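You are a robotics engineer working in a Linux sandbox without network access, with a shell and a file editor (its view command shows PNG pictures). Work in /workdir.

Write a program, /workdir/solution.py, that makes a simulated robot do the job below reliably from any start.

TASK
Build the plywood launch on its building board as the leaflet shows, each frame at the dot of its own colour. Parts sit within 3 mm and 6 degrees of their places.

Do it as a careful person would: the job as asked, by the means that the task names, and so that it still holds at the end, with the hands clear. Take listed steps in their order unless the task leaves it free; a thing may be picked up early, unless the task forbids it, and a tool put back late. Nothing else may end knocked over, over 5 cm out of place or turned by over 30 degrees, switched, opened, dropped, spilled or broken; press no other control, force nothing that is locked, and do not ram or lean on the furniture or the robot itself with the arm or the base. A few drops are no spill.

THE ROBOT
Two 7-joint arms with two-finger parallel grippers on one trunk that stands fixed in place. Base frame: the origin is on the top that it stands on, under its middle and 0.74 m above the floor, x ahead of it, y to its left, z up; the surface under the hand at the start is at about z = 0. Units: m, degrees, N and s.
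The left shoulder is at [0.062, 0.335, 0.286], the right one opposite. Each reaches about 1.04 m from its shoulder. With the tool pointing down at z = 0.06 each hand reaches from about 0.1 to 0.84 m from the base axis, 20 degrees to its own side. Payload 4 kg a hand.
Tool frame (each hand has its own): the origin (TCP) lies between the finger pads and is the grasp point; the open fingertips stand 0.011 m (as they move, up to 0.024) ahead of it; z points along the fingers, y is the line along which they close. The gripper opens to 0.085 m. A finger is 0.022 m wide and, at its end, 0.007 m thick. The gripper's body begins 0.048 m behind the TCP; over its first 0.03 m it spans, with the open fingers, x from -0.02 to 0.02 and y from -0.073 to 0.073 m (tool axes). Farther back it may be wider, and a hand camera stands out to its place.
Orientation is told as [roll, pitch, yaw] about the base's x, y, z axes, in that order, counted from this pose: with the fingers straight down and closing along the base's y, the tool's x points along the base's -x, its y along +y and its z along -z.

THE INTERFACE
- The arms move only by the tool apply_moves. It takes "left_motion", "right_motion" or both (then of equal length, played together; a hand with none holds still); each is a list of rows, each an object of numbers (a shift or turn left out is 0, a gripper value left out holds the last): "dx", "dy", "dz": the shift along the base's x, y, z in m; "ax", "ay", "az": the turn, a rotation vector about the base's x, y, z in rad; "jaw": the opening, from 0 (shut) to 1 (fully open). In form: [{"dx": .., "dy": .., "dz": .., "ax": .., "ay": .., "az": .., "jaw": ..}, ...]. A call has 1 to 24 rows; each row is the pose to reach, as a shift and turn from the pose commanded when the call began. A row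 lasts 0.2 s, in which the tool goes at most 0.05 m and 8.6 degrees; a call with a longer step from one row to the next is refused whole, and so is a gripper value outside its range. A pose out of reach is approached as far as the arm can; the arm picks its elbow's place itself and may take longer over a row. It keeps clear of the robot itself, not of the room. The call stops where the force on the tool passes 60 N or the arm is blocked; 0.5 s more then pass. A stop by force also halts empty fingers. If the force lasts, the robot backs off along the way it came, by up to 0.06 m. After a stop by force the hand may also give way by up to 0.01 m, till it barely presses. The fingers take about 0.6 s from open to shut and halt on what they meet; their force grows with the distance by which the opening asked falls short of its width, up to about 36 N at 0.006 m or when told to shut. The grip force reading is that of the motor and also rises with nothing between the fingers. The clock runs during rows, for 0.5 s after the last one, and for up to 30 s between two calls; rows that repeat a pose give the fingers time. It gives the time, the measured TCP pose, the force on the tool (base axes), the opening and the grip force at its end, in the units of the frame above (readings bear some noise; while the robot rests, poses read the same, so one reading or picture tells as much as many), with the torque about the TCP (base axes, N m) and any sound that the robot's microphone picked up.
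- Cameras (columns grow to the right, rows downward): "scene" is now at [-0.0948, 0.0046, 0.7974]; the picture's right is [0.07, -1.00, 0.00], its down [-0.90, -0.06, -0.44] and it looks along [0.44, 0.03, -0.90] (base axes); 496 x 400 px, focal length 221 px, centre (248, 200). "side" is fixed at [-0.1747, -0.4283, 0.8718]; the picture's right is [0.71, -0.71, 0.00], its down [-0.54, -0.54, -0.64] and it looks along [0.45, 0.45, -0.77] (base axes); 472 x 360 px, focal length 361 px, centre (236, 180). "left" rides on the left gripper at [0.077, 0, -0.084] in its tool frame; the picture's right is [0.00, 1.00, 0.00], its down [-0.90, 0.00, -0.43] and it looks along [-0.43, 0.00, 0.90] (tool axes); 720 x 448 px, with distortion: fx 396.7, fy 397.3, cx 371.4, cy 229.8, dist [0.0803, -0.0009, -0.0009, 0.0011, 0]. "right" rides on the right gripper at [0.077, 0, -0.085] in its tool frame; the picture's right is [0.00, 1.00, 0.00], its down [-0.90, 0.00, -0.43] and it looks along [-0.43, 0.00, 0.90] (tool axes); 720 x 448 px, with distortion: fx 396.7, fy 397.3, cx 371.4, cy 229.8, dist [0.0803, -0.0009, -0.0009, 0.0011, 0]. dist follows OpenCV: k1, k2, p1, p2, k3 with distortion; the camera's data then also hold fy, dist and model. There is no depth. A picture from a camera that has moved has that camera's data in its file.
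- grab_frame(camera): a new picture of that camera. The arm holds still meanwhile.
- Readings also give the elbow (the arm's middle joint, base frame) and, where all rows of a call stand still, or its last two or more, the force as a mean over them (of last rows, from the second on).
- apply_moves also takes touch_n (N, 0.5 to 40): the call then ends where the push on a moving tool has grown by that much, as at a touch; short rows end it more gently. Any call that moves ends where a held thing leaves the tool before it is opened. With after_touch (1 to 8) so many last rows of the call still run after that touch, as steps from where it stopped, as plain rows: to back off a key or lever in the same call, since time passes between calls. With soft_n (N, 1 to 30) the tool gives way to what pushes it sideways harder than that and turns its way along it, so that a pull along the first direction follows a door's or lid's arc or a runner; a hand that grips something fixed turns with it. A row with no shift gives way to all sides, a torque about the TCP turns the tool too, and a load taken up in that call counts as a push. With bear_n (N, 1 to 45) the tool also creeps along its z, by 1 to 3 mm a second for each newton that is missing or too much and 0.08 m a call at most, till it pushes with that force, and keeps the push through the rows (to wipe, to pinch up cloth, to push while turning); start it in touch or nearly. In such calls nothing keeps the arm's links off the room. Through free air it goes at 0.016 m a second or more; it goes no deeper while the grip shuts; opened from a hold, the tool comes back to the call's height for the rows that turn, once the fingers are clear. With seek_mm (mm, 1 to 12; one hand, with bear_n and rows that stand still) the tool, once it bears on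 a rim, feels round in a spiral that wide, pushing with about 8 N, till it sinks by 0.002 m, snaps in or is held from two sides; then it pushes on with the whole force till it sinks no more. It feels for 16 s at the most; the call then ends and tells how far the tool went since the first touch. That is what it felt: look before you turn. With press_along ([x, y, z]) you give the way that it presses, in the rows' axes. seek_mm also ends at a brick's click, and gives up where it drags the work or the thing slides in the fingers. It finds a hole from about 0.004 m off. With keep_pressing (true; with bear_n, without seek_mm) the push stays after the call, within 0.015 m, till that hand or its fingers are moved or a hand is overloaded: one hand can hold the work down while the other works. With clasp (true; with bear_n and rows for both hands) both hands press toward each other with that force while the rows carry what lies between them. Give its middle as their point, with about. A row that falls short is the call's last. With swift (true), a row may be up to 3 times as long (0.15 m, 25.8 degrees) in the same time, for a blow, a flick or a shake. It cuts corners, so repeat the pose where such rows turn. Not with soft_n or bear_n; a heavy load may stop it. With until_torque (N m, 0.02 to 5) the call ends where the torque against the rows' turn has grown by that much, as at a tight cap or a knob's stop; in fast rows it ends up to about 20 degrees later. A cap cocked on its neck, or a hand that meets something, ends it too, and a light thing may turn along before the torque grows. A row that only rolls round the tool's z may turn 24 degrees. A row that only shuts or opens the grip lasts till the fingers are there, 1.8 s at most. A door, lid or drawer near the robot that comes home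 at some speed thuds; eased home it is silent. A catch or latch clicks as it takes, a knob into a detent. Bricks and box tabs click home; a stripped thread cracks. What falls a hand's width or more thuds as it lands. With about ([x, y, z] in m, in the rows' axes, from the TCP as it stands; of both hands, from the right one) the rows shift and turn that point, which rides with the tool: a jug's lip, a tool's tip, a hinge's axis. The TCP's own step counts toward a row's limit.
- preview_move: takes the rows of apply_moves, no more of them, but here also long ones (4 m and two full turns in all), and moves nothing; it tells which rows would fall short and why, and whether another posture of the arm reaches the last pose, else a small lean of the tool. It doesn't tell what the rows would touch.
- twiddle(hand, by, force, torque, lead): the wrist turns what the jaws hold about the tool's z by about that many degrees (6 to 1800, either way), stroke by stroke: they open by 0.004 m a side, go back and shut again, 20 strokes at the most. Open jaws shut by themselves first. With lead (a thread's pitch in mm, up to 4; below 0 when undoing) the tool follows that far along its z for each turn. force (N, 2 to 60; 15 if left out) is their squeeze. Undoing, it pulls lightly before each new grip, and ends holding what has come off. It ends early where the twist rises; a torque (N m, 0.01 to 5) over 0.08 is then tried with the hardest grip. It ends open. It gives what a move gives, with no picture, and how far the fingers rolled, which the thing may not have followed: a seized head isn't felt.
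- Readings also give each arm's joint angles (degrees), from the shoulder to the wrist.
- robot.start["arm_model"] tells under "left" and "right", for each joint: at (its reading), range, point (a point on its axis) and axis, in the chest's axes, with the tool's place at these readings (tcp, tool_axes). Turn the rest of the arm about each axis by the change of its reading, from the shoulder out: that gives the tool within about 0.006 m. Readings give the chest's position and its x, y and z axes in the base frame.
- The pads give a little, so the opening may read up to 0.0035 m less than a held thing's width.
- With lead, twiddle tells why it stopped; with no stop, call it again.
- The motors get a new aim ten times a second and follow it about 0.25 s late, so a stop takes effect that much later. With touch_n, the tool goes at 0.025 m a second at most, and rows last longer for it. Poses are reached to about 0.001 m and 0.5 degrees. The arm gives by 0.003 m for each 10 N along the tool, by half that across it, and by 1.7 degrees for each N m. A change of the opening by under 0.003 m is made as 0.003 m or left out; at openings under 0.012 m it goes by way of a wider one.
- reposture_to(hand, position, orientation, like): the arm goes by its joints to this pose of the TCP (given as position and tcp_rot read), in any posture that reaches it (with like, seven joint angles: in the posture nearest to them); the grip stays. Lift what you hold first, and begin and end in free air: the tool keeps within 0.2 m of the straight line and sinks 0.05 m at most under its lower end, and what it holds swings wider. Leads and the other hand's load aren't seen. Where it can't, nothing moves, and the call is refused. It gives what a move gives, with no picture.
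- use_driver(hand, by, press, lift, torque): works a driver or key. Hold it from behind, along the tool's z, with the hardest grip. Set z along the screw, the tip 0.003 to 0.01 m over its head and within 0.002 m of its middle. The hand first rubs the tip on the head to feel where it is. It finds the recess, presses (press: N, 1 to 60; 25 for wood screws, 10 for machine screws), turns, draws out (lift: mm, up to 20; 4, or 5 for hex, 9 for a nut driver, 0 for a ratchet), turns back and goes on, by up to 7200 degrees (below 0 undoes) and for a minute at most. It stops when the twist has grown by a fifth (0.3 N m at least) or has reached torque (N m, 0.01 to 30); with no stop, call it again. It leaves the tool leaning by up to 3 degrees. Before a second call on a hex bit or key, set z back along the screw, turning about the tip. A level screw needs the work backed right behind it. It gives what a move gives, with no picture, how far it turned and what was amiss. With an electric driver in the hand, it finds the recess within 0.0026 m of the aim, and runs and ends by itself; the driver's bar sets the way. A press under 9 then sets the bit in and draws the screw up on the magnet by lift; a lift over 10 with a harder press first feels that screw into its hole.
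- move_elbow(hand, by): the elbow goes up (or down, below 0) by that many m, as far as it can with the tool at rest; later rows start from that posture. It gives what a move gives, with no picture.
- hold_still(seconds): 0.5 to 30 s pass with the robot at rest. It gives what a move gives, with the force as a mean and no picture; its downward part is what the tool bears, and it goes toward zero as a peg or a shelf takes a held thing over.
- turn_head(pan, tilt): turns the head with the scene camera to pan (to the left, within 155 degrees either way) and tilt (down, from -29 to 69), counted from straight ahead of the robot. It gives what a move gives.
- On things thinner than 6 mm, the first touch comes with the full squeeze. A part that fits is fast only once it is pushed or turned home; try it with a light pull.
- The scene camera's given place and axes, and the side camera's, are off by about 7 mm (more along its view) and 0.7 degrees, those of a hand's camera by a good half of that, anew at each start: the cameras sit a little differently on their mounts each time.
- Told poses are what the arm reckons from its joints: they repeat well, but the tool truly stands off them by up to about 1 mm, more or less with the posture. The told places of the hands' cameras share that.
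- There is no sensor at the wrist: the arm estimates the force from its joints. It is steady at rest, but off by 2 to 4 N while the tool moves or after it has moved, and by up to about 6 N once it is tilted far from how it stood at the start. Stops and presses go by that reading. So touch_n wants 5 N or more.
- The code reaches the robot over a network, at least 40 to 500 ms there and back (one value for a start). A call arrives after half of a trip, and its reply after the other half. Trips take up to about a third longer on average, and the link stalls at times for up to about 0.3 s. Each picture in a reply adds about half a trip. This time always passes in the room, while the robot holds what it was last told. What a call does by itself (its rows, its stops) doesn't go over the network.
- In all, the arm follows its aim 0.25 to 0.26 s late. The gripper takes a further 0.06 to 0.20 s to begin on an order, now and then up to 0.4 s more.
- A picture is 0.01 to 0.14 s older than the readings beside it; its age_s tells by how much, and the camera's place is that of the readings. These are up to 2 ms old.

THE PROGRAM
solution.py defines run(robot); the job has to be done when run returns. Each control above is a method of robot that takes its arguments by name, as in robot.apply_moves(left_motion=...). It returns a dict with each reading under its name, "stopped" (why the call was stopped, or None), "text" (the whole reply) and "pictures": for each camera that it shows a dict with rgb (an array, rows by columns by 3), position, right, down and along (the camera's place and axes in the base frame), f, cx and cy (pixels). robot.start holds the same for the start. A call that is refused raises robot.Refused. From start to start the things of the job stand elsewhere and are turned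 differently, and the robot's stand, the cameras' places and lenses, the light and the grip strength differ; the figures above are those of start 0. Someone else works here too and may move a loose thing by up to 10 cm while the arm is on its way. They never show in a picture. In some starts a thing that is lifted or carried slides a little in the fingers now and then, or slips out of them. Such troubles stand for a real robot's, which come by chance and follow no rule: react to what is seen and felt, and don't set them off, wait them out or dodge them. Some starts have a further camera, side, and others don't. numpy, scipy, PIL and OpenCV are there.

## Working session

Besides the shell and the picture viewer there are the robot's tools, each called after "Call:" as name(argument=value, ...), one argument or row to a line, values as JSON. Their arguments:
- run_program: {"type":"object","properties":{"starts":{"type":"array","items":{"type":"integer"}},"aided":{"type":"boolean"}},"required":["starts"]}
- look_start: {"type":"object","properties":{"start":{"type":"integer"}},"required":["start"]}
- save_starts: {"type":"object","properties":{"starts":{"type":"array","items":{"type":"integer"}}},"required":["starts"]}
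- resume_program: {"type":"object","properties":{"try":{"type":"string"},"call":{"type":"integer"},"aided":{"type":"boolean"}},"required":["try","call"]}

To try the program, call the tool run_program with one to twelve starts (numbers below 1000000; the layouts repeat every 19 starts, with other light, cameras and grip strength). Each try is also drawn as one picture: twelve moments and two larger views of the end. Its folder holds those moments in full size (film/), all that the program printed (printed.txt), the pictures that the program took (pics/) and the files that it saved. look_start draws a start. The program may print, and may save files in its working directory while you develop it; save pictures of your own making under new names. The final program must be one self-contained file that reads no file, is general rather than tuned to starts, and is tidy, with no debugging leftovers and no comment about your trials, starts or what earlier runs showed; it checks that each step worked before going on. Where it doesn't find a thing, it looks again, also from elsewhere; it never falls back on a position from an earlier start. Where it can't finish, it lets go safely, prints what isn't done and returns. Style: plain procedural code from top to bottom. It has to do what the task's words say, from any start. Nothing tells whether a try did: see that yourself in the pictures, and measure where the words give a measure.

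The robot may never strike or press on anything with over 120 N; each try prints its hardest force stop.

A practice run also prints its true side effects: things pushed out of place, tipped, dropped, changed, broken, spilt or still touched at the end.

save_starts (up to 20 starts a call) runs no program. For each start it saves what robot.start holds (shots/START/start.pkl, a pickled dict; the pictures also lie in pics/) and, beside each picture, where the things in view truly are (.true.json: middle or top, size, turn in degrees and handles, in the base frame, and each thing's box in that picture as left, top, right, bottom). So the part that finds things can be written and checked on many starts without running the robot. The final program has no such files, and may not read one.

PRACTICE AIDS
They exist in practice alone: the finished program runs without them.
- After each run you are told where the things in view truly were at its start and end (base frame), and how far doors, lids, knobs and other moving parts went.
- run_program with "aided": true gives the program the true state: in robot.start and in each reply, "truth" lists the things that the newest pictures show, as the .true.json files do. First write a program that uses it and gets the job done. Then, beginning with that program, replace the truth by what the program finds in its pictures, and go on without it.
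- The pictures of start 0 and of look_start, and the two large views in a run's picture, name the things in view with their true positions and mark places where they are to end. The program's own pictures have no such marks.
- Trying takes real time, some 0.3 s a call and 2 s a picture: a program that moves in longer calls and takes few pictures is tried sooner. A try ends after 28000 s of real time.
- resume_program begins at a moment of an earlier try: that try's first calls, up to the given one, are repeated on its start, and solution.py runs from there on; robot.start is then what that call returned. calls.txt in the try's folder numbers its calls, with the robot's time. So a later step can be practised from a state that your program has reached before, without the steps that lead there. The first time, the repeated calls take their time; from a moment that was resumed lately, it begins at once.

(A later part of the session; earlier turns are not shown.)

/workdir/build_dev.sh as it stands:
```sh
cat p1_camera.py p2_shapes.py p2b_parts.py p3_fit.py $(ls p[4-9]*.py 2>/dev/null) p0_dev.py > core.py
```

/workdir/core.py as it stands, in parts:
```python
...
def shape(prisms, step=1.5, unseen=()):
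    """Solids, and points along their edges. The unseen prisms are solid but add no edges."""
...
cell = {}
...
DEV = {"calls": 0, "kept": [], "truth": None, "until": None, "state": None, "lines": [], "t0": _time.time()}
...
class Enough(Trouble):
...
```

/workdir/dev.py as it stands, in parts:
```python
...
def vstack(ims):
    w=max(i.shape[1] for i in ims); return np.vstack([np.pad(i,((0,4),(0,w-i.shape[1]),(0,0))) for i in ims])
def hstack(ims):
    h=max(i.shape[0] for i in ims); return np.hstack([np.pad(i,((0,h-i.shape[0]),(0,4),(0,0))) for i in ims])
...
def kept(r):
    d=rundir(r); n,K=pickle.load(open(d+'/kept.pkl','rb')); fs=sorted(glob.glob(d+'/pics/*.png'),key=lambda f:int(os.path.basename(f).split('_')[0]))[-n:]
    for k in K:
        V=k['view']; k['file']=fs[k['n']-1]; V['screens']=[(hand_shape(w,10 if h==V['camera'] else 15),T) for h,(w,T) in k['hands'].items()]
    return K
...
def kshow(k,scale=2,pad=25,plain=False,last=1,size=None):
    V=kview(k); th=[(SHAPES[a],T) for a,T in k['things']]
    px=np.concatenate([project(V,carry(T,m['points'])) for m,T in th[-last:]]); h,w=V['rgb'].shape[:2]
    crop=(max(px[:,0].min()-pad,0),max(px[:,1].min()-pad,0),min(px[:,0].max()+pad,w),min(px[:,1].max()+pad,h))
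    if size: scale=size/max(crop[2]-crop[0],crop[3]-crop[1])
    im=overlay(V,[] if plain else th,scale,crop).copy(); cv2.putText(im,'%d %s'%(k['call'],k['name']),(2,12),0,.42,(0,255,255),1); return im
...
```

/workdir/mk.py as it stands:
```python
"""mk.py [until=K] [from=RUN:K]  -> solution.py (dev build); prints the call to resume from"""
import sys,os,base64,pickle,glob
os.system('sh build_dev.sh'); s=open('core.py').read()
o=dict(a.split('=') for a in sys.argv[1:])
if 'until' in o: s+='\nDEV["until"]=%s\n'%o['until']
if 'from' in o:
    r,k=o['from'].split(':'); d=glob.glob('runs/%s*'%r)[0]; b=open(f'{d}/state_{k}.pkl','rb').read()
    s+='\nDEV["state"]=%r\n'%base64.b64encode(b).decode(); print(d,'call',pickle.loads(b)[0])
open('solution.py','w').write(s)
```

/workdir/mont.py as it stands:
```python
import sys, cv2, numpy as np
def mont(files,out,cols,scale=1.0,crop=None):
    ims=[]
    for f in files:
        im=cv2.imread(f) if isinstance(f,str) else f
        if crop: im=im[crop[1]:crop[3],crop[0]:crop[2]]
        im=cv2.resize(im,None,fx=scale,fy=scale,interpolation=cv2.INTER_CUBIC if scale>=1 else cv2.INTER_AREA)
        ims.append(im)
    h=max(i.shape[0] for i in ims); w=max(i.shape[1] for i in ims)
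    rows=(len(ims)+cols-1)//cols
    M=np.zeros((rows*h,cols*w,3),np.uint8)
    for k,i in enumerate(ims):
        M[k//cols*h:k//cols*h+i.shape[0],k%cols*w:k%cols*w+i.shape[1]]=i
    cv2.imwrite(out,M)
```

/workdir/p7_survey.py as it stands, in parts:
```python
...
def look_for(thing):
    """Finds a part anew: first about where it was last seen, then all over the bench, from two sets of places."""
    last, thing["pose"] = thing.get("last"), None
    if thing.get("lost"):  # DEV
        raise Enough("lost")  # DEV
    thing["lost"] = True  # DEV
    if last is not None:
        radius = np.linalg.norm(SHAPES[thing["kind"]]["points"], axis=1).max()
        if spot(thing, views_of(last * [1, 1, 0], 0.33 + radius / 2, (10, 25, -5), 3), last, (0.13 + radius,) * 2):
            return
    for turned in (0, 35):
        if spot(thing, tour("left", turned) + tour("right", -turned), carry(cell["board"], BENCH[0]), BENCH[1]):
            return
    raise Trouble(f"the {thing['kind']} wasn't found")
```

```bash
cd /workdir && cat p8_pick.py p9_place.py
```

```text
# ---------------------------------------------------------------- choosing a grip

HOVER = 0.06


def grips_of(kind):
    """(cost, the tool's pose in the part's frame, width) of each way to grip a part that stands upright."""
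    grips = []
    for x, y, z, yaw, width, cost in GRIPS[kind]:
        for turned in range(0, 360, 30) if yaw is None else (yaw, yaw + 180):
            for lean in (0, 15, -15, 30, -30, 45, -45):
                sine = np.sin(np.radians(lean))
                tip = shift(x * MM, y * MM, z * MM + 0.011 * abs(sine)) @ turn("z", turned) @ shift(-0.008 * sine)
                tool = tip @ turn("y", lean) @ TOOL_DOWN @ shift(z=-fingertip(width * MM))
                if hand_room(shift(z=1) @ tool, width * MM, SHAPES[kind]["skin"] + UP) > -0.4 * MM:
                    grips.append((cost + abs(lean) / 15, tool, width * MM))
    return sorted(grips, key=lambda grip: grip[0])


def jaw_room(tool, width, points):
    """The opening at which the fingers best pass a part of this width, and what its lack of room costs."""
    best, shut = (np.inf, None), hand_room(tool, width, points)
    for gap in (0.008, 0.0055, 0.004):
        if shut > 0.0012 and 150 * (0.008 - gap) < best[0]:
            wide = min(width + 2 * gap, FULL_OPENING)
            room = min(hand_room(tool, wide, points), shut)
            if room > 0.0012:
                best = min(best, (500 * max(0.005 - room, 0) + 150 * (0.008 - gap), wide))
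    return best[::-1]


def cloud_near(T, without):
    """Points of all things but one that are near enough to a part at this pose for the hand to meet them."""
    points = cloud(obstacles(without))
    return points[length(points - T[:3, 3]) < 0.26]


def seat_of(thing):
    """Where a part is to go, as the part under it stands."""
    for host in cell["things"]:
        if host["kind"] == FITS[thing["kind"]][3] and host["home"]:
            return host["pose"] @ inv(host["seat"]) @ thing["seat"]
    return cell["board"] @ thing["seat"]


def plan_seat(hand, thing, in_hand, width):
    """The best way to put a part that is held so in its place: (cost, the part's pose, the opening to let go, posture)."""
    period = FITS[thing["kind"]][0]
    seat, points, best = seat_of(thing), cloud_near(seat_of(thing), thing), (np.inf, None, None, None)
    for yaw in range(0, 360, period or 30):
        tool = seat @ turn("z", yaw) @ inv(in_hand)
        wide, cost = jaw_room(tool, width, points)
        if cost < best[0]:
            angles, strain = best_posture(hand, [shift(z=HOVER) @ tool, tool], load_with(wide, thing["kind"], in_hand), alone(hand))
            if cost + strain < best[0]:
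                best = (cost + strain, seat @ turn("z", yaw), wide, angles)
    return best


def way_to(tool):
    """The tool's poses on the way in to a grip and up from it."""
    return [tool @ shift(z=-0.08), tool, shift(z=HOVER) @ tool, shift(z=HOVER + 0.03) @ tool]


def plan_grip(thing, to_seat):
    """The best (hand, grip, width, opening) to take a part; if to_seat, one with which it can also be fitted, where there is one."""
    points, best = cloud_near(thing["pose"], thing), (np.inf, None)
    for cost, grip, width in grips_of(thing["kind"]):
        if cost + 0.3 > best[0]:
            break
        tool = thing["pose"] @ grip
        wide, tight = jaw_room(tool, width, points)
        for hand in HANDS:
            total = cost + tight + thing["failed"].count((hand, round(heading(tool) / 30))) * 3
            if total < best[0]:
                total += best_posture(hand, way_to(tool), load_with(wide), alone(hand))[1]
            if to_seat and total < best[0]:
                total += min(plan_seat(hand, thing, inv(grip), width)[0], 12)
            if total < best[0]:
                best = (total, (hand, grip, width, wide))
    if best[1] is None:
        raise Trouble(f"no hand can get at the {thing['kind']}")
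    note("grip", thing["kind"], best[1][0], "cost %.1f" % best[0], brief(best[1][1] @ TOOL_DOWN), best[1][2:])  # DEV
    return best[1]


# ---------------------------------------------------------------- taking a part

def look_closely(hand, thing, views, ranges):
    """Adds a picture and fits the part's pose anew; it is Trouble if the part isn't where it was."""
    kind, screens = thing["kind"], obstacles(thing)
    views.append(take_picture(hand))
    T, share = settle(kind, thing["pose"], views[-1:], screens, ranges)
    note("close", kind, round(share, 2), brief(inv(thing["pose"]) @ T), true_error(kind, T))  # DEV
    keep(views[-1], [(SHAPES[kind], T)], "close " + kind)  # DEV
    if share < 0.4:
        thing["last"], thing["pose"] = thing["pose"][:3, 3], None
        raise Trouble(f"the {kind} isn't where it was")
    thing["pose"] = settle(kind, T, views, screens, ranges / 3)[0] if len(views) > 1 else T


def pick(thing, to_seat=True):
    """Takes a part and lifts it clear; gives the hand that holds it."""
    kind = thing["kind"]
    hand, grip, width, wide = plan_grip(thing, to_seat)
    park(other(hand))
    tool = thing["pose"] @ grip
    thing["failed"].append((hand, round(heading(tool) / 30)))
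    set_opening(hand, wide)
    travel(hand, tool @ shift(z=-0.08), best_posture(hand, way_to(tool), load_with(wide))[0])
    views = []
    look_closely(hand, thing, views, leeway(kind) * [0.7, 1, 0.5, 1, 0.5, 1])
    depth = fingertip(width) - carry(inv(grip), SHAPES[kind]["points"])[:, 2].min()
    move_freely(hand, thing["pose"] @ grip @ shift(z=-min(depth + 0.012, 0.05)))
    look_closely(hand, thing, views, leeway(kind) * 0.4)
    tool = thing["pose"] @ grip
    move_freely(hand, tool @ shift(z=-min(depth + 0.004, 0.045)))
    move(hand, tool, 0.005, touch_n=8)
    note("down", cell["reading"]["stopped"], brief(inv(tool) @ tool_pose(hand)), cell["reading"][hand + "_wrist_force"])  # DEV
    if difference(tool_pose(hand), tool)[0] > 0.0025:
        move(hand, tool @ shift(z=-0.08))
        raise Trouble(f"the fingers met something on the way to the {kind}")
    set_opening(hand, 0)
    note("shut", cell["reading"][hand + "_opening"], cell["reading"][hand + "_gripper_force"], cell["reading"][hand + "_wrist_force"])  # DEV
    thing.update({"width": width, "in hand": inv(grip), "pose": None})
    cell["held"][hand] = thing
    if not holds(hand):
        cell["held"].pop(hand)
        thing["last"] = tool[:3, 3]
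        set_opening(hand, wide)
        move(hand, tool @ shift(z=-0.08))
        raise Trouble(f"the fingers missed the {kind}")
    move(hand, shift(z=0.024) @ tool, 0.008)
    move_freely(hand, shift(z=HOVER) @ tool)
    thing["failed"].pop()
    return hand


# ---------------------------------------------------------------- putting a part aside

def over_board(thing):
    points = carry(inv(cell["board"]) @ thing["pose"], SHAPES[thing["kind"]]["points"])
    return (to_box(points, np.array([-0.03, -0.058, 0]), np.array([0.3, 0.058, 0.2])) < 0).any()


def free_places(kind):
    """Poses at which a part would stand on the bare mat, those with room about them and in good reach first."""
    taken = np.ones((300, 300), np.uint8)
    taken[tuple((carry(inv(cell["board"]), cloud(obstacles()))[:, :2] / 0.005 + 150).astype(int).clip(0, 299).T)] = 0
    room = cv2.distanceTransform(cv2.erode(taken, np.ones((2, 2))), cv2.DIST_L2, 5) * 0.005
    own, places = SHAPES[kind]["points"][::8], []
    for x in np.arange(-0.36, 0.49, 0.03):
        for y in np.arange(-0.15, 0.34, 0.03):
            for yaw in (0, 90, 180, 270):
                T = shift(x, y) @ turn("z", yaw)
                points = carry(T, own)
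                spare = min(room[tuple((points[:, :2] / 0.005 + 150).astype(int).T)].min(), to_furniture(carry(cell["board"], points)).min() - 0.02)
                base = carry(cell["board"] @ T, (0, 0, 0))
                stretch = min(abs(np.hypot(base[0] - 0.06, base[1] - side) - 0.36) for side in (0.335, -0.335))
                if spare > 0.018 and carry(cell["board"], points)[:, 0].min() > 0.1:
                    places.append((60 * max(0.05 - spare, 0) + 5 * stretch, cell["board"] @ T))
    return sorted(places, key=lambda place: place[0])


def put_aside(hand):
    """Stands the held part on a free piece of the mat."""
    thing = cell["held"][hand]
    park(other(hand))
    points, best = cloud(obstacles()), (np.inf,)
    for cost, T in free_places(thing["kind"])[:200]:
        tool = T @ inv(thing["in hand"])
        cost += 2 * np.linalg.norm(tool[:3, 3] - tool_pose(hand)[:3, 3])
        if cost + 0.3 < best[0]:
            wide, tight = jaw_room(tool, thing["width"], points)
            angles, strain = best_posture(hand, [shift(z=HOVER) @ tool, tool], load_of(hand))
            if cost + tight + strain < best[0]:
                best = (cost + tight + strain, T, tool, wide, angles)
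    if len(best) == 1:
        raise Trouble(f"there is no free place for the {thing['kind']}")
    _, T, tool, wide, angles = best
    note("aside", thing["kind"], brief(inv(cell["board"]) @ T), best[0])  # DEV
    travel(hand, shift(z=HOVER) @ tool, angles)
    move_freely(hand, shift(z=0.008) @ tool)
    move(hand, shift(z=-0.005) @ tool, 0.001, touch_n=5)
    note("set down", cell["reading"]["stopped"], brief(inv(tool) @ tool_pose(hand)), cell["reading"][hand + "_wrist_force"])  # DEV
    let_go(hand, T, wide)


def let_go(hand, T, wide):
    """Opens the fingers on a part that stands at T and takes the hand back."""
    cell["held"].pop(hand)["pose"] = T
    set_opening(hand, wide)
    move_freely(hand, shift(z=HOVER) @ tool_pose(hand), 0.008)


# ---------------------------------------------------------------- fitting a part

def built():
    """The board and the parts that are in their places, as (shape, pose)."""
    return [(SHAPES["board"], cell["board"])] + [(SHAPES[thing["kind"]], thing["pose"]) for thing in cell["things"] if thing["home"]]


def held_pose(hand):
    return tool_pose(hand) @ cell["held"][hand]["in hand"]


def watch(hand):
    """Brings the other hand to where its camera sees, from the side, the hovering part and its place below."""
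    model, watcher, tool = SHAPES[cell["held"][hand]["kind"]], other(hand), shift(z=-HOVER) @ tool_pose(hand)
    T = tool @ cell["held"][hand]["in hand"]
    point = carry(T, model["points"].mean(0)) + 0.008 * UP
    screens, points = built() + [(hand_shape(opening(hand), 15), tool)], cloud(obstacles() + [(model, T), (model, held_pose(hand))])
    rivals = [joints(hand), reach(hand, [joints(hand)], tool)[0][0]]
    set_opening(watcher, FULL_OPENING)
    load, heights, options, ranked = load_of(watcher), skyline(), [], []
    for yaw in range(0, 360, 15):
        for distance, lean in ((0.23, -30), (0.27, -25), (0.32, -20)):
            goal = looking_at(point, distance, yaw, lean)
            eye = carry(goal @ CAMERA_MOUNT, (0, 0, 0))
            seen = 1 - hidden(eye, carry(T, model["points"][::5]), screens).mean()
            options.append((15 * distance + 2 * abs(unit(eye - point) @ tool[:3, 0]) - 4 * seen, goal))
    for cost, goal in sorted(options, key=lambda option: option[0]):
        if (len(ranked) < 3 or cost + 0.4 < min(option[0] for option in ranked)) and to_robot(carry(goal, load), watcher, rivals).min() > 0.03:
            angles, strain = best_posture(watcher, [goal], load, rivals, 0.03)
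            if angles is not None and hand_room(goal, FULL_OPENING, points) > 0.025:
                ranked.append((cost + strain + 3 * (not way_is_clear(watcher, joints(watcher), angles, load, heights)), goal, angles))
    for cost, goal, angles in sorted(ranked, key=lambda option: option[0]):
        try:
            note("watch", brief(inv(cell["board"]) @ goal @ TOOL_DOWN), "%.1f" % cost)  # DEV
            return travel(watcher, goal, angles)
        except Blocked as trouble:
            note(trouble)  # DEV
            continue
    raise Trouble("the other hand has no place to watch from")


def boat_views(hand, thing, T, ranges):
    """A picture by each hand, with the cameras' poses set right by what they show of the board and the boat."""
    views, boat = [take_picture(camera) for camera in HANDS], merged(built())
    about = pose(T[:3, 3])
    for view in views:
        view["screens"] = view["screens"] + [(hand_shape(opening(other(view["camera"])), 15), tool_pose(other(view["camera"])))]
        x, share, count = fit([(view, boat, lambda x: about @ nudge(x) @ inv(about))], [0.0015] * 3 + [0.004] * 3,
                              [ranges] * 2 + [ranges / 2, 0, 0, 0], [(SHAPES[thing["kind"]], T)])
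        view["pose"] = about @ inv(nudge(x)) @ inv(about) @ view["pose"]
        note("  view", view["camera"], np.round(x * 1e3, 1), round(share, 2), count)  # DEV
    for host in cell["things"]:
        if host["kind"] == FITS[thing["kind"]][3]:
            host["pose"] = refit(host, views, [(SHAPES[thing["kind"]], T)], 0)[0]
    return views


def refit(thing, views, screens, ranges):
    """The pose of a part that stands on the boat, fitted anew, and the share of its edges that the views show."""
    def place(x):
        return thing["pose"] @ nudge(x)

    spreads = [0.001, 0.001, 0.001, 0.01, 0.01, 0.02 if FITS[thing["kind"]][0] else 1e-6]
    x, share, _ = fit([(view, SHAPES[thing["kind"]], place) for view in views], spreads,
                      [ranges] * 3 + [0] * 3 if ranges else None, obstacles(thing) + screens)
    return place(x), share


def measure(hand, leeway):
    """Sets right how the part lies in the hand, from a picture by each hand."""
    thing, tool = cell["held"][hand], tool_pose(hand)
    model = SHAPES[thing["kind"]]
    views = boat_views(hand, thing, held_pose(hand), 0.003)
    pads = tool @ shift(z=fingertip(thing["width"]) - 0.008)

    def place(x):
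        return pads @ nudge(x) @ inv(pads) @ tool @ thing["in hand"]

    swing = min(leeway / np.linalg.norm(carry(inv(pads) @ held_pose(hand), model["points"]), axis=1).max(), 0.25)
    x, share, count = fit([(view, model, place) for view in views], [leeway, 0.0015, leeway, 0.012, swing, 0.012],
                          [leeway, 0.002, leeway, 0, swing, 0], obstacles())
    note("  held", np.round(x * 1e3, 1), round(share, 2), count, true_error(thing["kind"], place(x)))  # DEV
    for view in views:  # DEV
        keep(view, built() + [(model, place(x))], "held " + thing["kind"])  # DEV
    if share > 0.4:
        thing["in hand"] = inv(tool) @ place(x)
    return share > 0.4


def aim(hand, seat):
    """The tool's pose that puts the held part at the seat."""
    thing, T = cell["held"][hand], held_pose(hand)
    if FITS[thing["kind"]][0] == 0:
        seat = seat @ turn("z", heading(inv(seat) @ T))
    return seat @ inv(thing["in hand"])


def insert(hand):
    """Fits the held part in its place, lets go, and checks that it sits there."""
    thing = cell["held"][hand]
    kind, (_, clear, entry, _) = thing["kind"], FITS[thing["kind"]]
    cost, seat, wide, angles = plan_seat(hand, thing, thing["in hand"], thing["width"])
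    if seat is None:
        put_aside(hand)
        raise Trouble(f"the {kind} needs another grip")
    turned = inv(seat_of(thing)) @ seat
    travel(hand, shift(z=HOVER) @ seat @ inv(thing["in hand"]), angles)
    watch(hand)
    for attempt in range(4):
        if not measure(hand, 0.005) and not measure(hand, 0.015):
            put_aside(hand)
            raise Trouble(f"the {kind} wasn't seen in the hand")
        move_freely(hand, shift(z=(clear + 10) * MM) @ aim(hand, seat_of(thing) @ turned), 0.02)
        for _ in range(3):
            move_exactly(hand, shift(z=(entry + 3) * MM) @ aim(hand, seat_of(thing) @ turned))
            measure(hand, 0.002)
            miss = six_of(inv(aim(hand, seat_of(thing) @ turned) @ thing["in hand"]) @ held_pose(hand))
            note(" miss", np.round(miss * 1e3, 1))  # DEV
            if np.linalg.norm(miss[:2]) < 0.001 and np.linalg.norm(miss[3:]) < 0.015:
                break
        move_exactly(hand, shift(z=(entry + 2) * MM) @ aim(hand, seat_of(thing) @ turned))
        goal = aim(hand, seat_of(thing) @ turned)
        move(hand, shift(z=-0.003) @ goal, 0.002, touch_n=10)
        note(" in", cell["reading"]["stopped"], brief(inv(goal @ thing["in hand"]) @ held_pose(hand)), cell["reading"][hand + "_wrist_force"])  # DEV
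        measure(hand, 0.002)
        gap = (inv(seat_of(thing)) @ held_pose(hand))[2, 3]
        note(" gap %.1f" % (gap * 1e3))  # DEV
        if gap < 0.0013:
            break
        move_freely(hand, shift(z=HOVER - gap) @ tool_pose(hand), 0.01)
    else:
        put_aside(hand)
        raise Trouble(f"the {kind} didn't go home")
    let_go(hand, held_pose(hand), wide)
    views = boat_views(hand, thing, thing["pose"], 0.003)
    thing["pose"], share = refit(thing, views, [], 0.002)
    note(" done", kind, brief(inv(cell["board"] @ thing["seat"]) @ thing["pose"]), round(share, 2), true_error(kind, thing["pose"]))  # DEV
    thing["home"] = True
    for view in views:  # DEV
        keep(view, built(), "done " + kind)  # DEV
    park(other(hand))


# ---------------------------------------------------------------- the job

def build(thing):
    """One try at one part."""
    for loose in cell["things"]:
        if not loose["home"] and loose is not thing and loose["pose"] is not None and over_board(loose):
            put_aside(pick(loose, to_seat=False))
    if thing["pose"] is None:
        look_for(thing)
    if thing["kind"] == "wheelhouse" and thing["bow"] < 3:
        note_bow(thing, views_of(thing["pose"][:3, 3] + 0.025 * UP, 0.25, (-15, 0, 15), 2))
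    insert(pick(thing))


def run(robot):
    cell.update(robot=robot, start=robot.start, reading=robot.start, mount={}, mat={}, held={}, parked={}, fixtures=[], leaflets=[],
                things=[{"kind": kind, "seat": shift(x * MM, y * MM, z * MM), "pose": None, "home": False, "failed": []}
                        for kind, x, y, z in BUILD])
    try:
        if not resumed():  # DEV
            survey()  # DEV
        for thing in cell["things"]:
            checkpoint(thing)  # DEV
            for attempt in range(3):
                try:
                    if not thing["home"]:
                        build(thing)
                except Trouble as trouble:
                    print(trouble)
                    note("TROUBLE", trouble)  # DEV
                    if isinstance(trouble, Enough) or cell["held"] or "slipped" in str(trouble):  # DEV
                        raise Enough("stop")  # DEV
            if not thing["home"]:
                raise Trouble(f"the {thing['kind']} isn't fitted")
        for hand in HANDS:
            park(hand)
    except Trouble as trouble:
        print(trouble)
    finally:  # DEV
        finish()  # DEV
```

```bash
cd /workdir && cat dev.py kin.py
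```

```text
import json,glob,os
from core import *
from mont import mont
MOUNT=pose((0.077,0,-0.0845),np.array([[0,1,0],[-0.90183,0,-0.43209],[-0.43209,0,0.90183]]).T)
def load(f,err=None):
    c=json.load(open(f[:-4]+'.json')); rgb=cv2.imread(f)[...,::-1].copy()
    R=np.array([c['right'],c['down'],c['along']]).T; u,s,v=np.linalg.svd(R); R=u@v
    V=dict(rgb=rgb,told=pose(c['position'],R),K=np.array([[c['f'],0,c['cx']],[0,c.get('fy',c['f']),c['cy']],[0,0,1.]]),dist=np.array(c.get('dist',[0]*5),float),name=f,screens=[])
    V['pose']=V['told']@(nudge(np.array(err)) if err is not None else np.eye(4)); V['tool']=V['told']@inv(MOUNT)
    return V
def ortho(V,T,xr,yr,res=0.25,grid=10,label=True):
    """picture of plane z=0 of pose T; x to the right, y up; mm"""
    xs=np.arange(xr[0],xr[1],res)+res/2; ys=np.arange(yr[1],yr[0],-res)-res/2
    X,Y=np.meshgrid(xs,ys); P=carry(T,np.stack([X,Y,0*X],-1)*MM); px=project(V,P)
    im=cv2.remap(V['rgb'],px.astype(np.float32),None,cv2.INTER_CUBIC)[...,::-1].copy()
    if grid:
        ov=im.copy()
        for x in np.arange(np.ceil(xr[0]/grid)*grid,xr[1],grid):
            u=int(round((x-xr[0])/res)); cv2.line(ov,(u,0),(u,im.shape[0]),(255,255,0),1)
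        for y in np.arange(np.ceil(yr[0]/grid)*grid,yr[1],grid):
            v=int(round((yr[1]-y)/res)); cv2.line(ov,(0,v),(im.shape[1],v),(255,255,0),1)
        im=cv2.addWeighted(im,.7,ov,.3,0)
        st=grid*max(1,int(np.ceil(36*res/grid)))
        for x in np.arange(np.ceil(xr[0]/st)*st,xr[1],st): cv2.putText(im,'%g'%x,(int((x-xr[0])/res)+1,12),0,.38,(0,255,255),1)
        for y in np.arange(np.ceil(yr[0]/st)*st,yr[1],st): cv2.putText(im,'%g'%y,(1,int((yr[1]-y)/res)-2),0,.38,(0,255,255),1)
    return im
E4R=np.array([-0.0030068,-0.001136,0.00665,0.0059288,0.0014829,-0.0000937])  # start 0 right camera
def R4(n): return load(f'runs/004_start0/pics/{n:03d}_right.png',E4R)
def vstack(ims):
    w=max(i.shape[1] for i in ims); return np.vstack([np.pad(i,((0,4),(0,w-i.shape[1]),(0,0))) for i in ims])
def hstack(ims):
    h=max(i.shape[0] for i in ims); return np.hstack([np.pad(i,((0,h-i.shape[0]),(0,4),(0,0))) for i in ims])
def bright(im,g=0.6): return (255*(im/255.)**g).astype(np.uint8)
B0=shift(0.2395,0.2058,-0.0003)@turn('z',-89.93)
def overlay(V,things,scale=2,crop=None,screens=(),g=0.75,pad=14):
    im=cv2.resize(bright(V['rgb'][...,::-1],g),None,fx=scale,fy=scale,interpolation=cv2.INTER_CUBIC); allp=[]
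    for m,T in things:
        seen,px,ac=edges_in_view(V,m,T,[t for t in list(things)+list(screens) if t[1] is not T]); allp.append(px)
        for p in (px+.5)*scale-.5: cv2.circle(im,(int(round(p[0]*16)),int(round(p[1]*16))),int(10),(255,0,255),-1,cv2.LINE_AA,4)
    if crop=='auto':
        a=np.concatenate(allp); crop=(*np.maximum(a.min(0)-pad,0),*(a.max(0)+pad)) if len(a) else None
    if crop: im=im[int(crop[1]*scale):int(crop[3]*scale),int(crop[0]*scale):int(crop[2]*scale)]
    return im
def fit_dims(builder,par,obs,groups=None,gs=(.002,.002,.0005,.002,.002,.02),vs=(.0002,)*3+(.0005,)*3,ps=1.0,reaches=(3,3,2,2,1.3,1,1,.8),show=True):
    """builder(**par)->shape; obs=[(view,T,group)]; returns par, poses"""
    names=list(par); p0=np.array([par[k] for k in names],float); G=1+max(o[2] for o in obs); n=len(names)
    x=np.zeros(n+6*G+6*len(obs)); sp=np.r_[[ps]*n,np.tile(gs,G),np.tile(vs,len(obs))]
    offs=np.arange(-7,7.01,.25)
    def P(i,x): return obs[i][1]@nudge(x[n+6*obs[i][2]:][:6])@nudge(x[n+6*G+6*i:][:6])
    for reach in reaches:
        pp=p0+x[:n]+1.234e-4; M=builder(**dict(zip(names,pp))); Md=[builder(**dict(zip(names,pp+1e-5*e))) for e in np.eye(n)]
        J=[];F=[];W=[]
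        for i,(V,T,g) in enumerate(obs):
            seen,px,ac=edges_in_view(V,M,P(i,x),[])
            if not len(seen): continue
            st=cv2.GaussianBlur(edge_strength(V,px,ac,offs),(7,1),1.3)
            peak=(st[:,1:-1]>=st[:,:-2])&(st[:,1:-1]>st[:,2:]); b=1+np.argmax(peak*np.sqrt(st[:,1:-1])*np.exp(-.5*(offs[1:-1]/reach)**2),1)
            a_,b_,c_=[st[np.arange(len(b)),b+k] for k in(-1,0,1)]
            F.append(offs[b]+.25*np.clip((a_-c_)/np.minimum(2*(a_-2*b_+c_),-1e-6),-.5,.5)); W.append(peak.any(1)*b_**2/(b_**2+16))
            j=np.zeros((len(seen),len(x)))
            for k in range(n):
                if len(Md[k]['points'])==len(M['points']): j[:,k]=((project(V,carry(P(i,x),Md[k]['points'][seen]))-px)*ac).sum(1)/1e-5
            for k in list(range(n+6*g,n+6*g+6))+list(range(n+6*G+6*i,n+6*G+6*i+6)):
                d=np.zeros(len(x)); d[k]=1e-6; j[:,k]=((project(V,carry(P(i,x+d),M['points'][seen]))-px)*ac).sum(1)/1e-6
            J.append(j)
        J=np.concatenate(J);F=np.concatenate(F);W=np.concatenate(W); s=np.zeros(len(x))
        for _ in range(8):
            w=W/(1+((F-J@s)/(.6*reach))**2); H=J.T@(J*w[:,None])+np.diag(sp**-2.); s=np.linalg.solve(H,J.T@(w*F)-x/sp**2)
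        x=x+s
    sd=np.sqrt(np.diag(np.linalg.inv(H)))
    out=dict(zip(names,p0+x[:n]))
    if show:
        print(' '.join('%s=%.2f(%.2f)'%(k,out[k],sd[i]) for i,k in enumerate(names)),'| inl %.2f'%np.mean((abs(F-J@s)<1)&(W>.3)))
        print(' groups',[np.round(x[n+6*g:][:6]*1e3,1).tolist() for g in range(G)])
    return out,[P(i,x) for i in range(len(obs))]
E4L=np.array([-0.00067, 0.00087, -0.0066, -0.00041, -0.00243, 0.00033])
def L4(n): return load(f'runs/004_start0/pics/{n:03d}_left.png',E4L)
import pickle
class Fake:
    class Refused(Exception): pass
    def __init__(s,n):
        s.start=pickle.load(open(f'shots/{n}/start.pkl','rb')); s.r=dict(s.start); s.log=[]
    def reposture_to(s,hand,position,orientation,like):
        s.log.append((hand,'repost',np.round(position,3).tolist(),np.round(orientation).tolist(),np.round(like).tolist()))
        s.r=dict(s.r); s.r[hand+'_position']=position; s.r[hand+'_tcp_rot']=orientation; s.r[hand+'_joint angles']=like; return s.r
    def apply_moves(s,**k):
        hand=[h for h in HANDS if h+'_motion' in k][0]; row=k[hand+'_motion'][-1]; T=tool_pose(hand); s.r=dict(s.r)
        g=lambda a:[row.get(c,0) for c in a]
        T=pose(T[:3,3]+g(('dx','dy','dz')),Rotation.from_rotvec(g(('ax','ay','az'))).as_matrix()@T[:3,:3])
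        s.r[hand+'_joint angles']=reach(hand,[joints(hand)],T)[0][0].tolist(); s.r[hand+'_position']=T[:3,3].tolist()
        s.r[hand+'_tcp_rot']=Rotation.from_matrix(T[:3,:3]@TOOL_DOWN[:3,:3]).as_euler('xyz',degrees=True).tolist()
        if 'jaw' in row: s.r[hand+'_opening']=row['jaw']*.085
        s.log.append((hand,'move',np.round(T[:3,3],3).tolist())); return s.r
def truth(n):
    return json.load(open(f'shots/{n%19}/pics/000_scene.true.json'))['things']
def true_board(n):
    k=truth(n)[0]['centre']; return shift(k[0]-.205,k[1]+.138,0)@turn('z',-90)
def fake(n):
    F=Fake(n); cell.update(mat={},robot=F,start=F.start,reading=F.r,board=true_board(n),mount={},held={},things=[],fixtures=[],parked={},leaflets=[true_board(n)@shift(.082,.287),true_board(n)@shift(.826,.277)]); return F
DATA={1:'007',3:'007',8:'007',24:'008',29:'008',31:'008',32:'008',33:'008',36:'008',37:'008'}
KIND={'plywood keel':'keel','ballast saddle':'saddle','deck stringer':'stringer','wheelhouse roof':'roof','ship funnel':'funnel'}
def true_things(n):
    out=[]
    for t in truth(n):
        k=KIND.get(t['name'],t['name'].replace(' dot','')); out.append((k,shift(t['centre'][0],t['centre'][1],t['foot_top_z'][0])@turn('z',t['yaw'])))
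    return out
LEAF={1:(58.3,284.3,.2),3:(67.7,269.4,3.1),24:(66.6,279.5,.3),8:(75,279.4,0),29:(12.3,286.8,-.2),31:(104.3,282.4,-1.1),32:(75.3,278.4,-.1),33:(81.5,279.2,-.5),36:(67.6,249.7,.4),37:(74.2,278.7,.3)}
def data(n):
    f=f'cache/{n}.pkl'; F=fake(n%19)
    if not os.path.exists(f):
        os.makedirs('cache',exist_ok=True)
        B,log=pickle.load(open(f'runs/{DATA[n]}_start{n}/log.pkl','rb')); cell['board']=B; log=log[:10]
        for h,ids in (('left',[1,0,2] if n<19 else [2,0,1]),('right',[6,5,7] if n<19 else [7,5,6])):
            cell['board']=calibrate(h,[log[i] for i in ids])
        cell['leaflets']=[cell['board']@shift(LEAF[n][0]*MM,LEAF[n][1]*MM)@turn('z',LEAF[n][2]),cell['board']@shift(.826,.277)]
        for V in log:
            V['pose']=V['told']@cell['mount'][V['camera']]; V.pop('slopes',None); cell['reading']=V['reading']; V['screens']=[(hand_shape(V['opening']),V['tool'])]; V['blocked']=blocked_pixels(V)
        pickle.dump((cell['board'],cell['mount'],log),open(f,'wb'))
    cell['board'],cell['mount'],log=pickle.load(open(f,'rb'))
    return log

def rundir(r): return glob.glob('runs/%03d*'%r if isinstance(r,int) else 'runs/%s*'%r)[0]
def kept(r):
    d=rundir(r); n,K=pickle.load(open(d+'/kept.pkl','rb')); fs=sorted(glob.glob(d+'/pics/*.png'),key=lambda f:int(os.path.basename(f).split('_')[0]))[-n:]
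    for k in K:
        V=k['view']; k['file']=fs[k['n']-1]; V['screens']=[(hand_shape(w,10 if h==V['camera'] else 15),T) for h,(w,T) in k['hands'].items()]
    return K
def kview(k):
    V=k['view']
    if 'rgb' not in V: V['rgb']=cv2.imread(k['file'])[...,::-1].copy()
    return V
def kshow(k,scale=2,pad=25,plain=False,last=1,size=None):
    V=kview(k); th=[(SHAPES[a],T) for a,T in k['things']]
    px=np.concatenate([project(V,carry(T,m['points'])) for m,T in th[-last:]]); h,w=V['rgb'].shape[:2]
    crop=(max(px[:,0].min()-pad,0),max(px[:,1].min()-pad,0),min(px[:,0].max()+pad,w),min(px[:,1].max()+pad,h))
    if size: scale=size/max(crop[2]-crop[0],crop[3]-crop[1])
    im=overlay(V,[] if plain else th,scale,crop).copy(); cv2.putText(im,'%d %s'%(k['call'],k['name']),(2,12),0,.42,(0,255,255),1); return im
def grid(ims,cols,f='view/a.png'): cv2.imwrite(f,vstack([hstack(ims[i:i+cols]) for i in range(0,len(ims),cols)]))
def obs_of(K,names,most=8):
    ks=[k for k in K if k['name'] in names]; groups={}
    for k in ks: groups.setdefault((os.path.dirname(k['file']),k['call']),[]).append(k)
    gs=list(groups.values()); gs=[gs[i] for i in np.unique(np.linspace(0,len(gs)-1,most).astype(int))]; obs=[]
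    for g,kk in enumerate(gs):
        for k in kk:
            V=kview(k); V['screens']=V['screens'][:2]+[(SHAPES[a],T) for a,T in k['things'][:-1]]; obs.append((V,k['things'][-1][1],g))
    return obs
"""kinematics-only dry run: python3 kin.py N..."""
import core,sys,time,dev
from dev import *
BOLL={1:[(509,117),(182,237)],3:[(427,7),(520,159)],8:[(335,-64),(108,248)],5:[(199,-129),(280,93)],10:[(366,-52),(270,160)],12:[(278,101),(128,93)],13:[(371,175),(347,102)],14:[(32,241),(261,251)],17:[(330,-100),(262,100)],18:[(268,109),(282,252)]}
LEAFS=[(73,288,-1),(58,284,0),(65,266,0),(68,269,3),(42,270,-3),(67,280,0),(66,264,0),(91,256,4),(75,279,0),(106,248,0),(12,287,0),(-18,252,-1),(104,282,-1),(75,278,0),(82,279,0),(76,277,-1),(76,259,-4),(68,250,0),(74,279,0)]
class Kin(Fake):
    def __init__(s,n): Fake.__init__(s,n); s.r['stopped']=None; s.r['text']=''; s.t=0
    def reposture_to(s,hand,position,orientation,like):
        s.t+=1+abs(np.array(like)-joints(hand)).max()/19; r=Fake.reposture_to(s,hand,position,orientation,like); r['t']=s.t; return r
    def apply_moves(s,**k):
        hand=[h for h in HANDS if h+'_motion' in k][0]; row=k[hand+'_motion'][-1]
        if 'touch_n' in k and hand in cell['held']: row['dz']+=.003
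        r=Fake.apply_moves(s,**k); s.t+=.7+.2*len(k[hand+'_motion']); r['t']=s.t
        if row.get('jaw')==0: r[hand+'_opening']=s.width
        return r
def setup(n):
    F=Kin(n); B=true_board(n); th=true_things(n); L=LEAFS[n]
    th+=[('mast',B@shift(-.015,.19,.004))]+[('bollard',B@shift(x*MM,y*MM)) for x,y in BOLL.get(n,[(340,100),(340,-80)])]
    things=[]
    for kind,x,y,z in BUILD:
        k=[a for a,_ in th].index(kind); things.append({"kind": kind, "seat": shift(x * MM, y * MM, z * MM), "pose": th.pop(k)[1], "home": False, "failed": [],"bow":9})
    cell.update(mat={},robot=F,start=F.start,reading=F.r,board=B,mount={},held={},things=things,parked={},leaflets=[B@shift(L[0]*MM,L[1]*MM)@turn('z',L[2]),B@shift(.826,.277)],
        fixtures=[(SHAPES['board'],B),(SHAPES['next kit'],B),(SHAPES['keel rack'],B@shift(.135,.16)),(SHAPES['frame rack'],B@shift(-.1475,.06)),(SHAPES['mast stand'],B@shift(-.015,.19))])
    return F
LOG=[]
core.note=lambda *a: LOG.append(' '.join(map(str,a)))
core.look_closely=lambda *a,**k: None
core.measure=lambda *a: True
core.boat_views=lambda *a: []
core.refit=lambda thing,*a: (thing['pose'],1)
_pg=core.plan_grip
def pg(*a,**k):
    r=_pg(*a,**k); cell['robot'].width=r[2]; return r
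core.plan_grip=pg
if __name__=='__main__':
  for n in map(int,sys.argv[1:]):
    F=setup(n); t=time.time(); LOG.clear(); park('right'); park('left'); out=[]
    for thing in cell['things']:
        for a in range(3):
            try:
                if not thing['home']: build(thing)
            except Trouble as e: out.append('%s: %s'%(thing['kind'],e))
        if not thing['home']: out.append('FAILED'); break
    hi=[l for l in LOG if l.startswith('grip') and float(l.split('cost ')[1].split()[0])>3]
    print(n,'cpu %.0f sim %.0f'%(time.time()-t,F.t),out,[' '.join(l.split('[')[0].split()[1:])+' '+l.split('|')[1].split()[1] for l in hi],flush=True)
    open('/tmp/kin%d.txt'%n,'w').write('\n'.join(LOG))
```

```bash
cd /workdir && tail -22 runs/014_start2/notes.txt; ls runs/014_start2 runs/014_start2/film; tail -12 runs/014_start2/calls.txt | cut -c1-260; ls runs
```

```text
 454  847  miss [-0.1  0.3  9.4 -2.1  8.  -5. ]
 458  854  in None [-0.5 0.0 -0.3 | -0.0 0.3 0.3] [3.3, 0.9, 5.4]
 460  854   view left [ 0.4 -0.1  0.5  1.7  1.5 -1. ] 0.65 700
 460  854   view right [-0.3 -0.6  0.2 -4.8 -2.8  0.5] 0.77 198
 460  854   held [ 0.1 -0.2 -0.1  1.   0.7  1.7] 0.75 1142 true-est [-0.4 -0.1 0.2 | -0.1]
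 460  854  gap -0.2
 464  860   view left [ 0.2 -0.2  0.3  2.2  1.  -1.2] 0.69 700
 464  860   view right [-0.4 -0.7  0.4  0.8 -1.1 -0.6] 0.74 700
 464  860  done aft deck [-0.5 -0.4 0.2 | 0.0 0.1 0.3] 0.79 true-est [-0.2 0.0 -0.2 | -0.1]
 465  866 === part 12 fore deck call 465 real 183
 465  866 grip fore deck right cost 0.7 [-18.5 0.0 29.4 | 0.0 0.0 180.0] (0.0362, 0.0522)
 469  873 close fore deck 0.76 [-0.5 0.1 -0.8 | -0.0 0.2 -0.0] true-est [0.0 0.9 0.0 | 0.0]
 471  874 close fore deck 0.1 [-0.7 -1.1 0.0 | 0.0 0.0 -0.3] true-est [31.6 72.1 0.0 | 4.4]
 471  874 TROUBLE the fore deck isn't where it was
 481  903 spot fore deck 0.68 [368.4 395.2 -0.0 | -0.0 -0.1 101.3]
 481  903 grip fore deck right cost 2.0 [-18.5 0.0 28.6 | 0.0 0.0 90.0] (0.042, 0.058)
 484  919 close fore deck 0.78 [-0.8 0.2 0.1 | 0.1 -0.2 -0.0] true-est [-0.2 0.3 -0.1 | -0.2]
 486  921 close fore deck 0.77 [-0.3 0.2 -0.0 | 0.2 -0.2 -0.2] true-est [0.2 0.2 -0.0 | -0.0]
 488  924 down None [-0.1 -0.4 -0.2 | -0.3 0.1 0.2] [1.4, 2.2, -1.0]
 489  926 shut 0.0432 26.3 [1.8, 2.2, -0.7]
 490  928 LOST stopped in row 4 ( 0.0244 [665.7 -218.0 53.0 | -179.4 0.1 -79.1]
 490  928 TROUBLE the fore deck slipped out of the fingers
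runs/014_start2:
calls.txt
film
film.png
kept.pkl
notes.txt
pics
printed.txt
solution.py
state_10.pkl
state_11.pkl
state_12.pkl
state_7.pkl
state_8.pkl
state_9.pkl
state_end.pkl

runs/014_start2/film:
00_543s.png
01_578s.png
02_609s.png
03_641s.png
04_675s.png
05_714s.png
06_714s.png
07_754s.png
08_795s.png
09_837s.png
10_882s.png
11_928s.png
479 902.3 s reposture_to
480 903.4 s apply_moves
481 903.7 s grab_frame
482 906.7 s apply_moves
483 919.1 s reposture_to
484 919.4 s grab_frame
485 921.1 s apply_moves
486 921.3 s grab_frame
487 923.0 s apply_moves
488 924.4 s apply_moves
489 925.9 s apply_moves
490 927.6 s apply_moves
002_start1
003_start0
004_start0
005_start0
006_start1
006_start2
006_start3
007_start1
007_start3
007_start8
008_start24
008_start29
008_start31
008_start32
008_start33
008_start36
008_start37
009_start0
010_start0
011_start1
011_start2
011_start3
012_start2
013_start2
014_start2
```

```bash
cd /workdir && python3 -c "
from dev import *
K=kept(14)
ks=[k for k in K if k['name']=='close fore deck']
ims=[kshow(k,size=520,pad=60) for k in ks[-2:]]
f=cv2.imread('runs/014_start2/film/11_928s.png'); print(f.shape)
ims.append(cv2.resize(f,None,fx=1040/f.shape[1],fy=1040/f.shape[1]))
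cv2.imwrite('view/a.png',vstack([hstack(ims[:2]),ims[2]]))
"
```

```text
(400, 640, 3)
```

View /workdir/view/a.png

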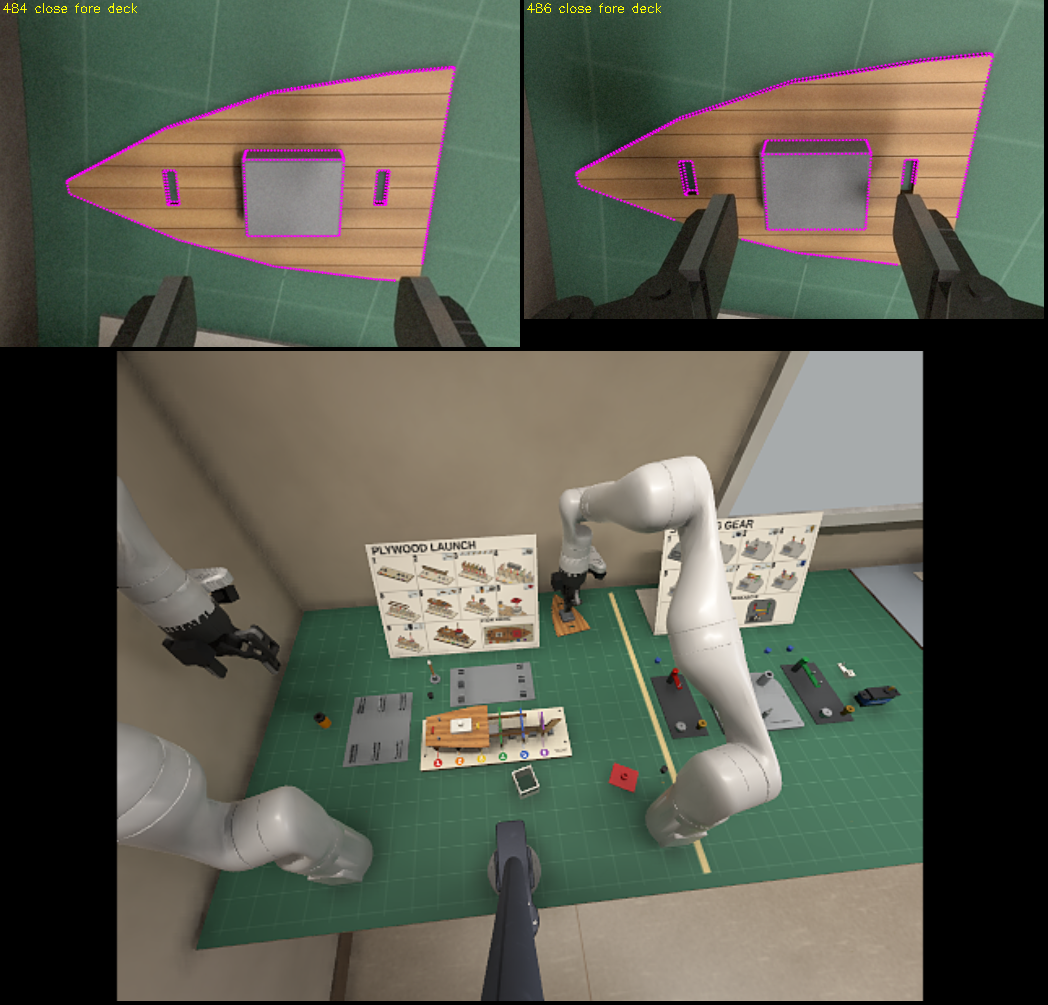

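```bash
cd /workdir && grep -h -B3 " shut " runs/01[0-4]*/notes.txt | grep -E "shut|close" | awk '/close/{k=$4" "$5} /shut/{print k,$4,$5}' | tr '\n' ';'; echo; grep -h LOST runs/*/notes.txt; cat runs/014_start2/printed.txt
```

```text
orange frame 0.0041 32.2;stringer 0.98 0.0041 20.6;stringer 0.98 0.0041 20.1;keel 0.94 0.0041 20.0;red frame 0.0041 20.5;stringer 0.88 0.004 23.3;keel 0.88 0.004 23.3;red frame 0.004 23.9;orange frame 0.004 23.6;yellow frame 0.004 23.5;green frame 0.004 24.3;blue frame 0.004 23.8;purple frame 0.004 23.7;saddle 0.9 0.024 27.1;stringer 0.97 0.004 32.3;stringer 0.89 0.004 32.0;keel 0.87 0.004 31.7;red frame 0.004 32.8;orange frame 0.004 32.6;yellow frame 0.004 32.7;green frame 0.004 32.5;blue frame 0.004 33.3;purple frame 0.004 32.2;saddle 0.88 0.0241 35.9;saddle 0.88 0.024 27.2;saddle 0.88 0.024 26.7;saddle 0.82 0.024 26.4;stringer 1.0 0.004 22.9;stringer 1.0 0.004 22.7;aft deck 0.032 26.9;fore deck 0.0432 26.3;
 490  928 LOST stopped in row 4 ( 0.0244 [665.7 -218.0 53.0 | -179.4 0.1 -79.1]
the fore deck isn't where it was
the fore deck slipped out of the fingers
stop
t 927.6 calls 490 real 207
```

```bash
cd /workdir && python3 - <<'E'
import re
s=open('p7_survey.py').read()
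s=s.replace('''    if thing.get("lost"):  # DEV
        raise Enough("lost")  # DEV
    thing["lost"] = True  # DEV
''','')
open('p7_survey.py','w').write(s)
s=open('p9_place.py').read()
s=s.replace('''or cell["held"] or "slipped" in str(trouble):''','''or cell["held"]:''')
open('p9_place.py','w').write(s)
E
python3 mk.py from=014:12
```

```text
runs/014_start2 call 465
```

Call:
resume_program(
  try="014_start2",
  call=465,
  aided=true,
)

```text
start 2: the program ran to its end; ended at 1664 s after 462 calls; force stops 0; side effects: none; picture: runs/015_start2/film.png
truly, at the start (base frame, m): plywood keel middle [0.495, 0.017, 0.035], turned -90.0 degrees; red dot frame middle [0.285, 0.355, 0.039], turned -90.0 degrees; orange dot frame middle [0.415, 0.25, 0.035], turned -90.0 degrees; yellow dot frame middle [0.415, 0.303, 0.039], turned -90.0 degrees; green dot frame middle [0.285, 0.25, 0.039], turned -90.0 degrees; blue dot frame middle [0.415, 0.355, 0.035], turned -90.0 degrees; purple dot frame middle [0.285, 0.303, 0.039], turned -90.0 degrees; ballast saddle middle [0.104, 0.17, 0.011], turned 98.0 degrees; ballast saddle middle [0.507, 0.218, 0.011], turned -151.0 degrees; deck stringer middle [0.261, 0.067, 0.015], turned 23.0 degrees; deck stringer middle [0.594, -0.167, 0.008], turned -7.0 degrees; aft deck middle [0.395, -0.256, 0.016], turned -85.0 degrees; fore deck middle [0.653, -0.284, 0.009], turned 7.0 degrees; wheelhouse middle [0.17, -0.04, 0.022], turned -164.0 degrees; wheelhouse roof middle [0.163, -0.261, 0.012], turned 62.0 degrees; ship funnel middle [0.374, 0.438, 0.021], turned -44.0 degrees
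truly, at the end (base frame, m): plywood keel middle [0.29, 0.017, 0.043], turned -90.0 degrees; red dot frame middle [0.29, 0.155, 0.047], turned -89.0 degrees; yellow dot frame middle [0.29, 0.055, 0.047], turned -89.0 degrees; blue dot frame middle [0.29, -0.045, 0.043], turned -89.0 degrees; purple dot frame middle [0.29, -0.093, 0.046], turned 89.0 degrees; ballast saddle middle [0.29, 0.08, 0.045], turned -90.0 degrees; ballast saddle middle [0.29, 0.031, 0.045], turned -90.0 degrees; deck stringer middle [0.172, 0.157, 0.008], turned 90.0 degrees; deck stringer middle [0.312, 0.055, 0.066], turned 90.0 degrees; aft deck middle [0.428, -0.187, 0.016], turned -84.0 degrees; fore deck middle [0.29, -0.055, 0.083], turned -90.0 degrees; wheelhouse middle [0.29, -0.036, 0.1], turned -90.0 degrees; wheelhouse roof middle [0.29, -0.036, 0.127], turned 90.0 degrees; ship funnel middle [0.297, 0.09, 0.077], turned 67.0 degrees; deck bollard middle [0.265, 0.141, 0.021], turned -8.0 degrees; wooden mast middle [0.2, 0.023, 0.011], turned -51.0 degrees
the fore deck slipped out of the fingers
the wheelhouse slipped out of the fingers
the right hand didn't get there (stopped (right hand): the held thing left the tool; the commanded pose is now the measured one)
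the mast didn't go home
the mast didn't go home
the mast isn't where it was
the mast isn't fitted
t 1663.6 calls 927 real 448
```

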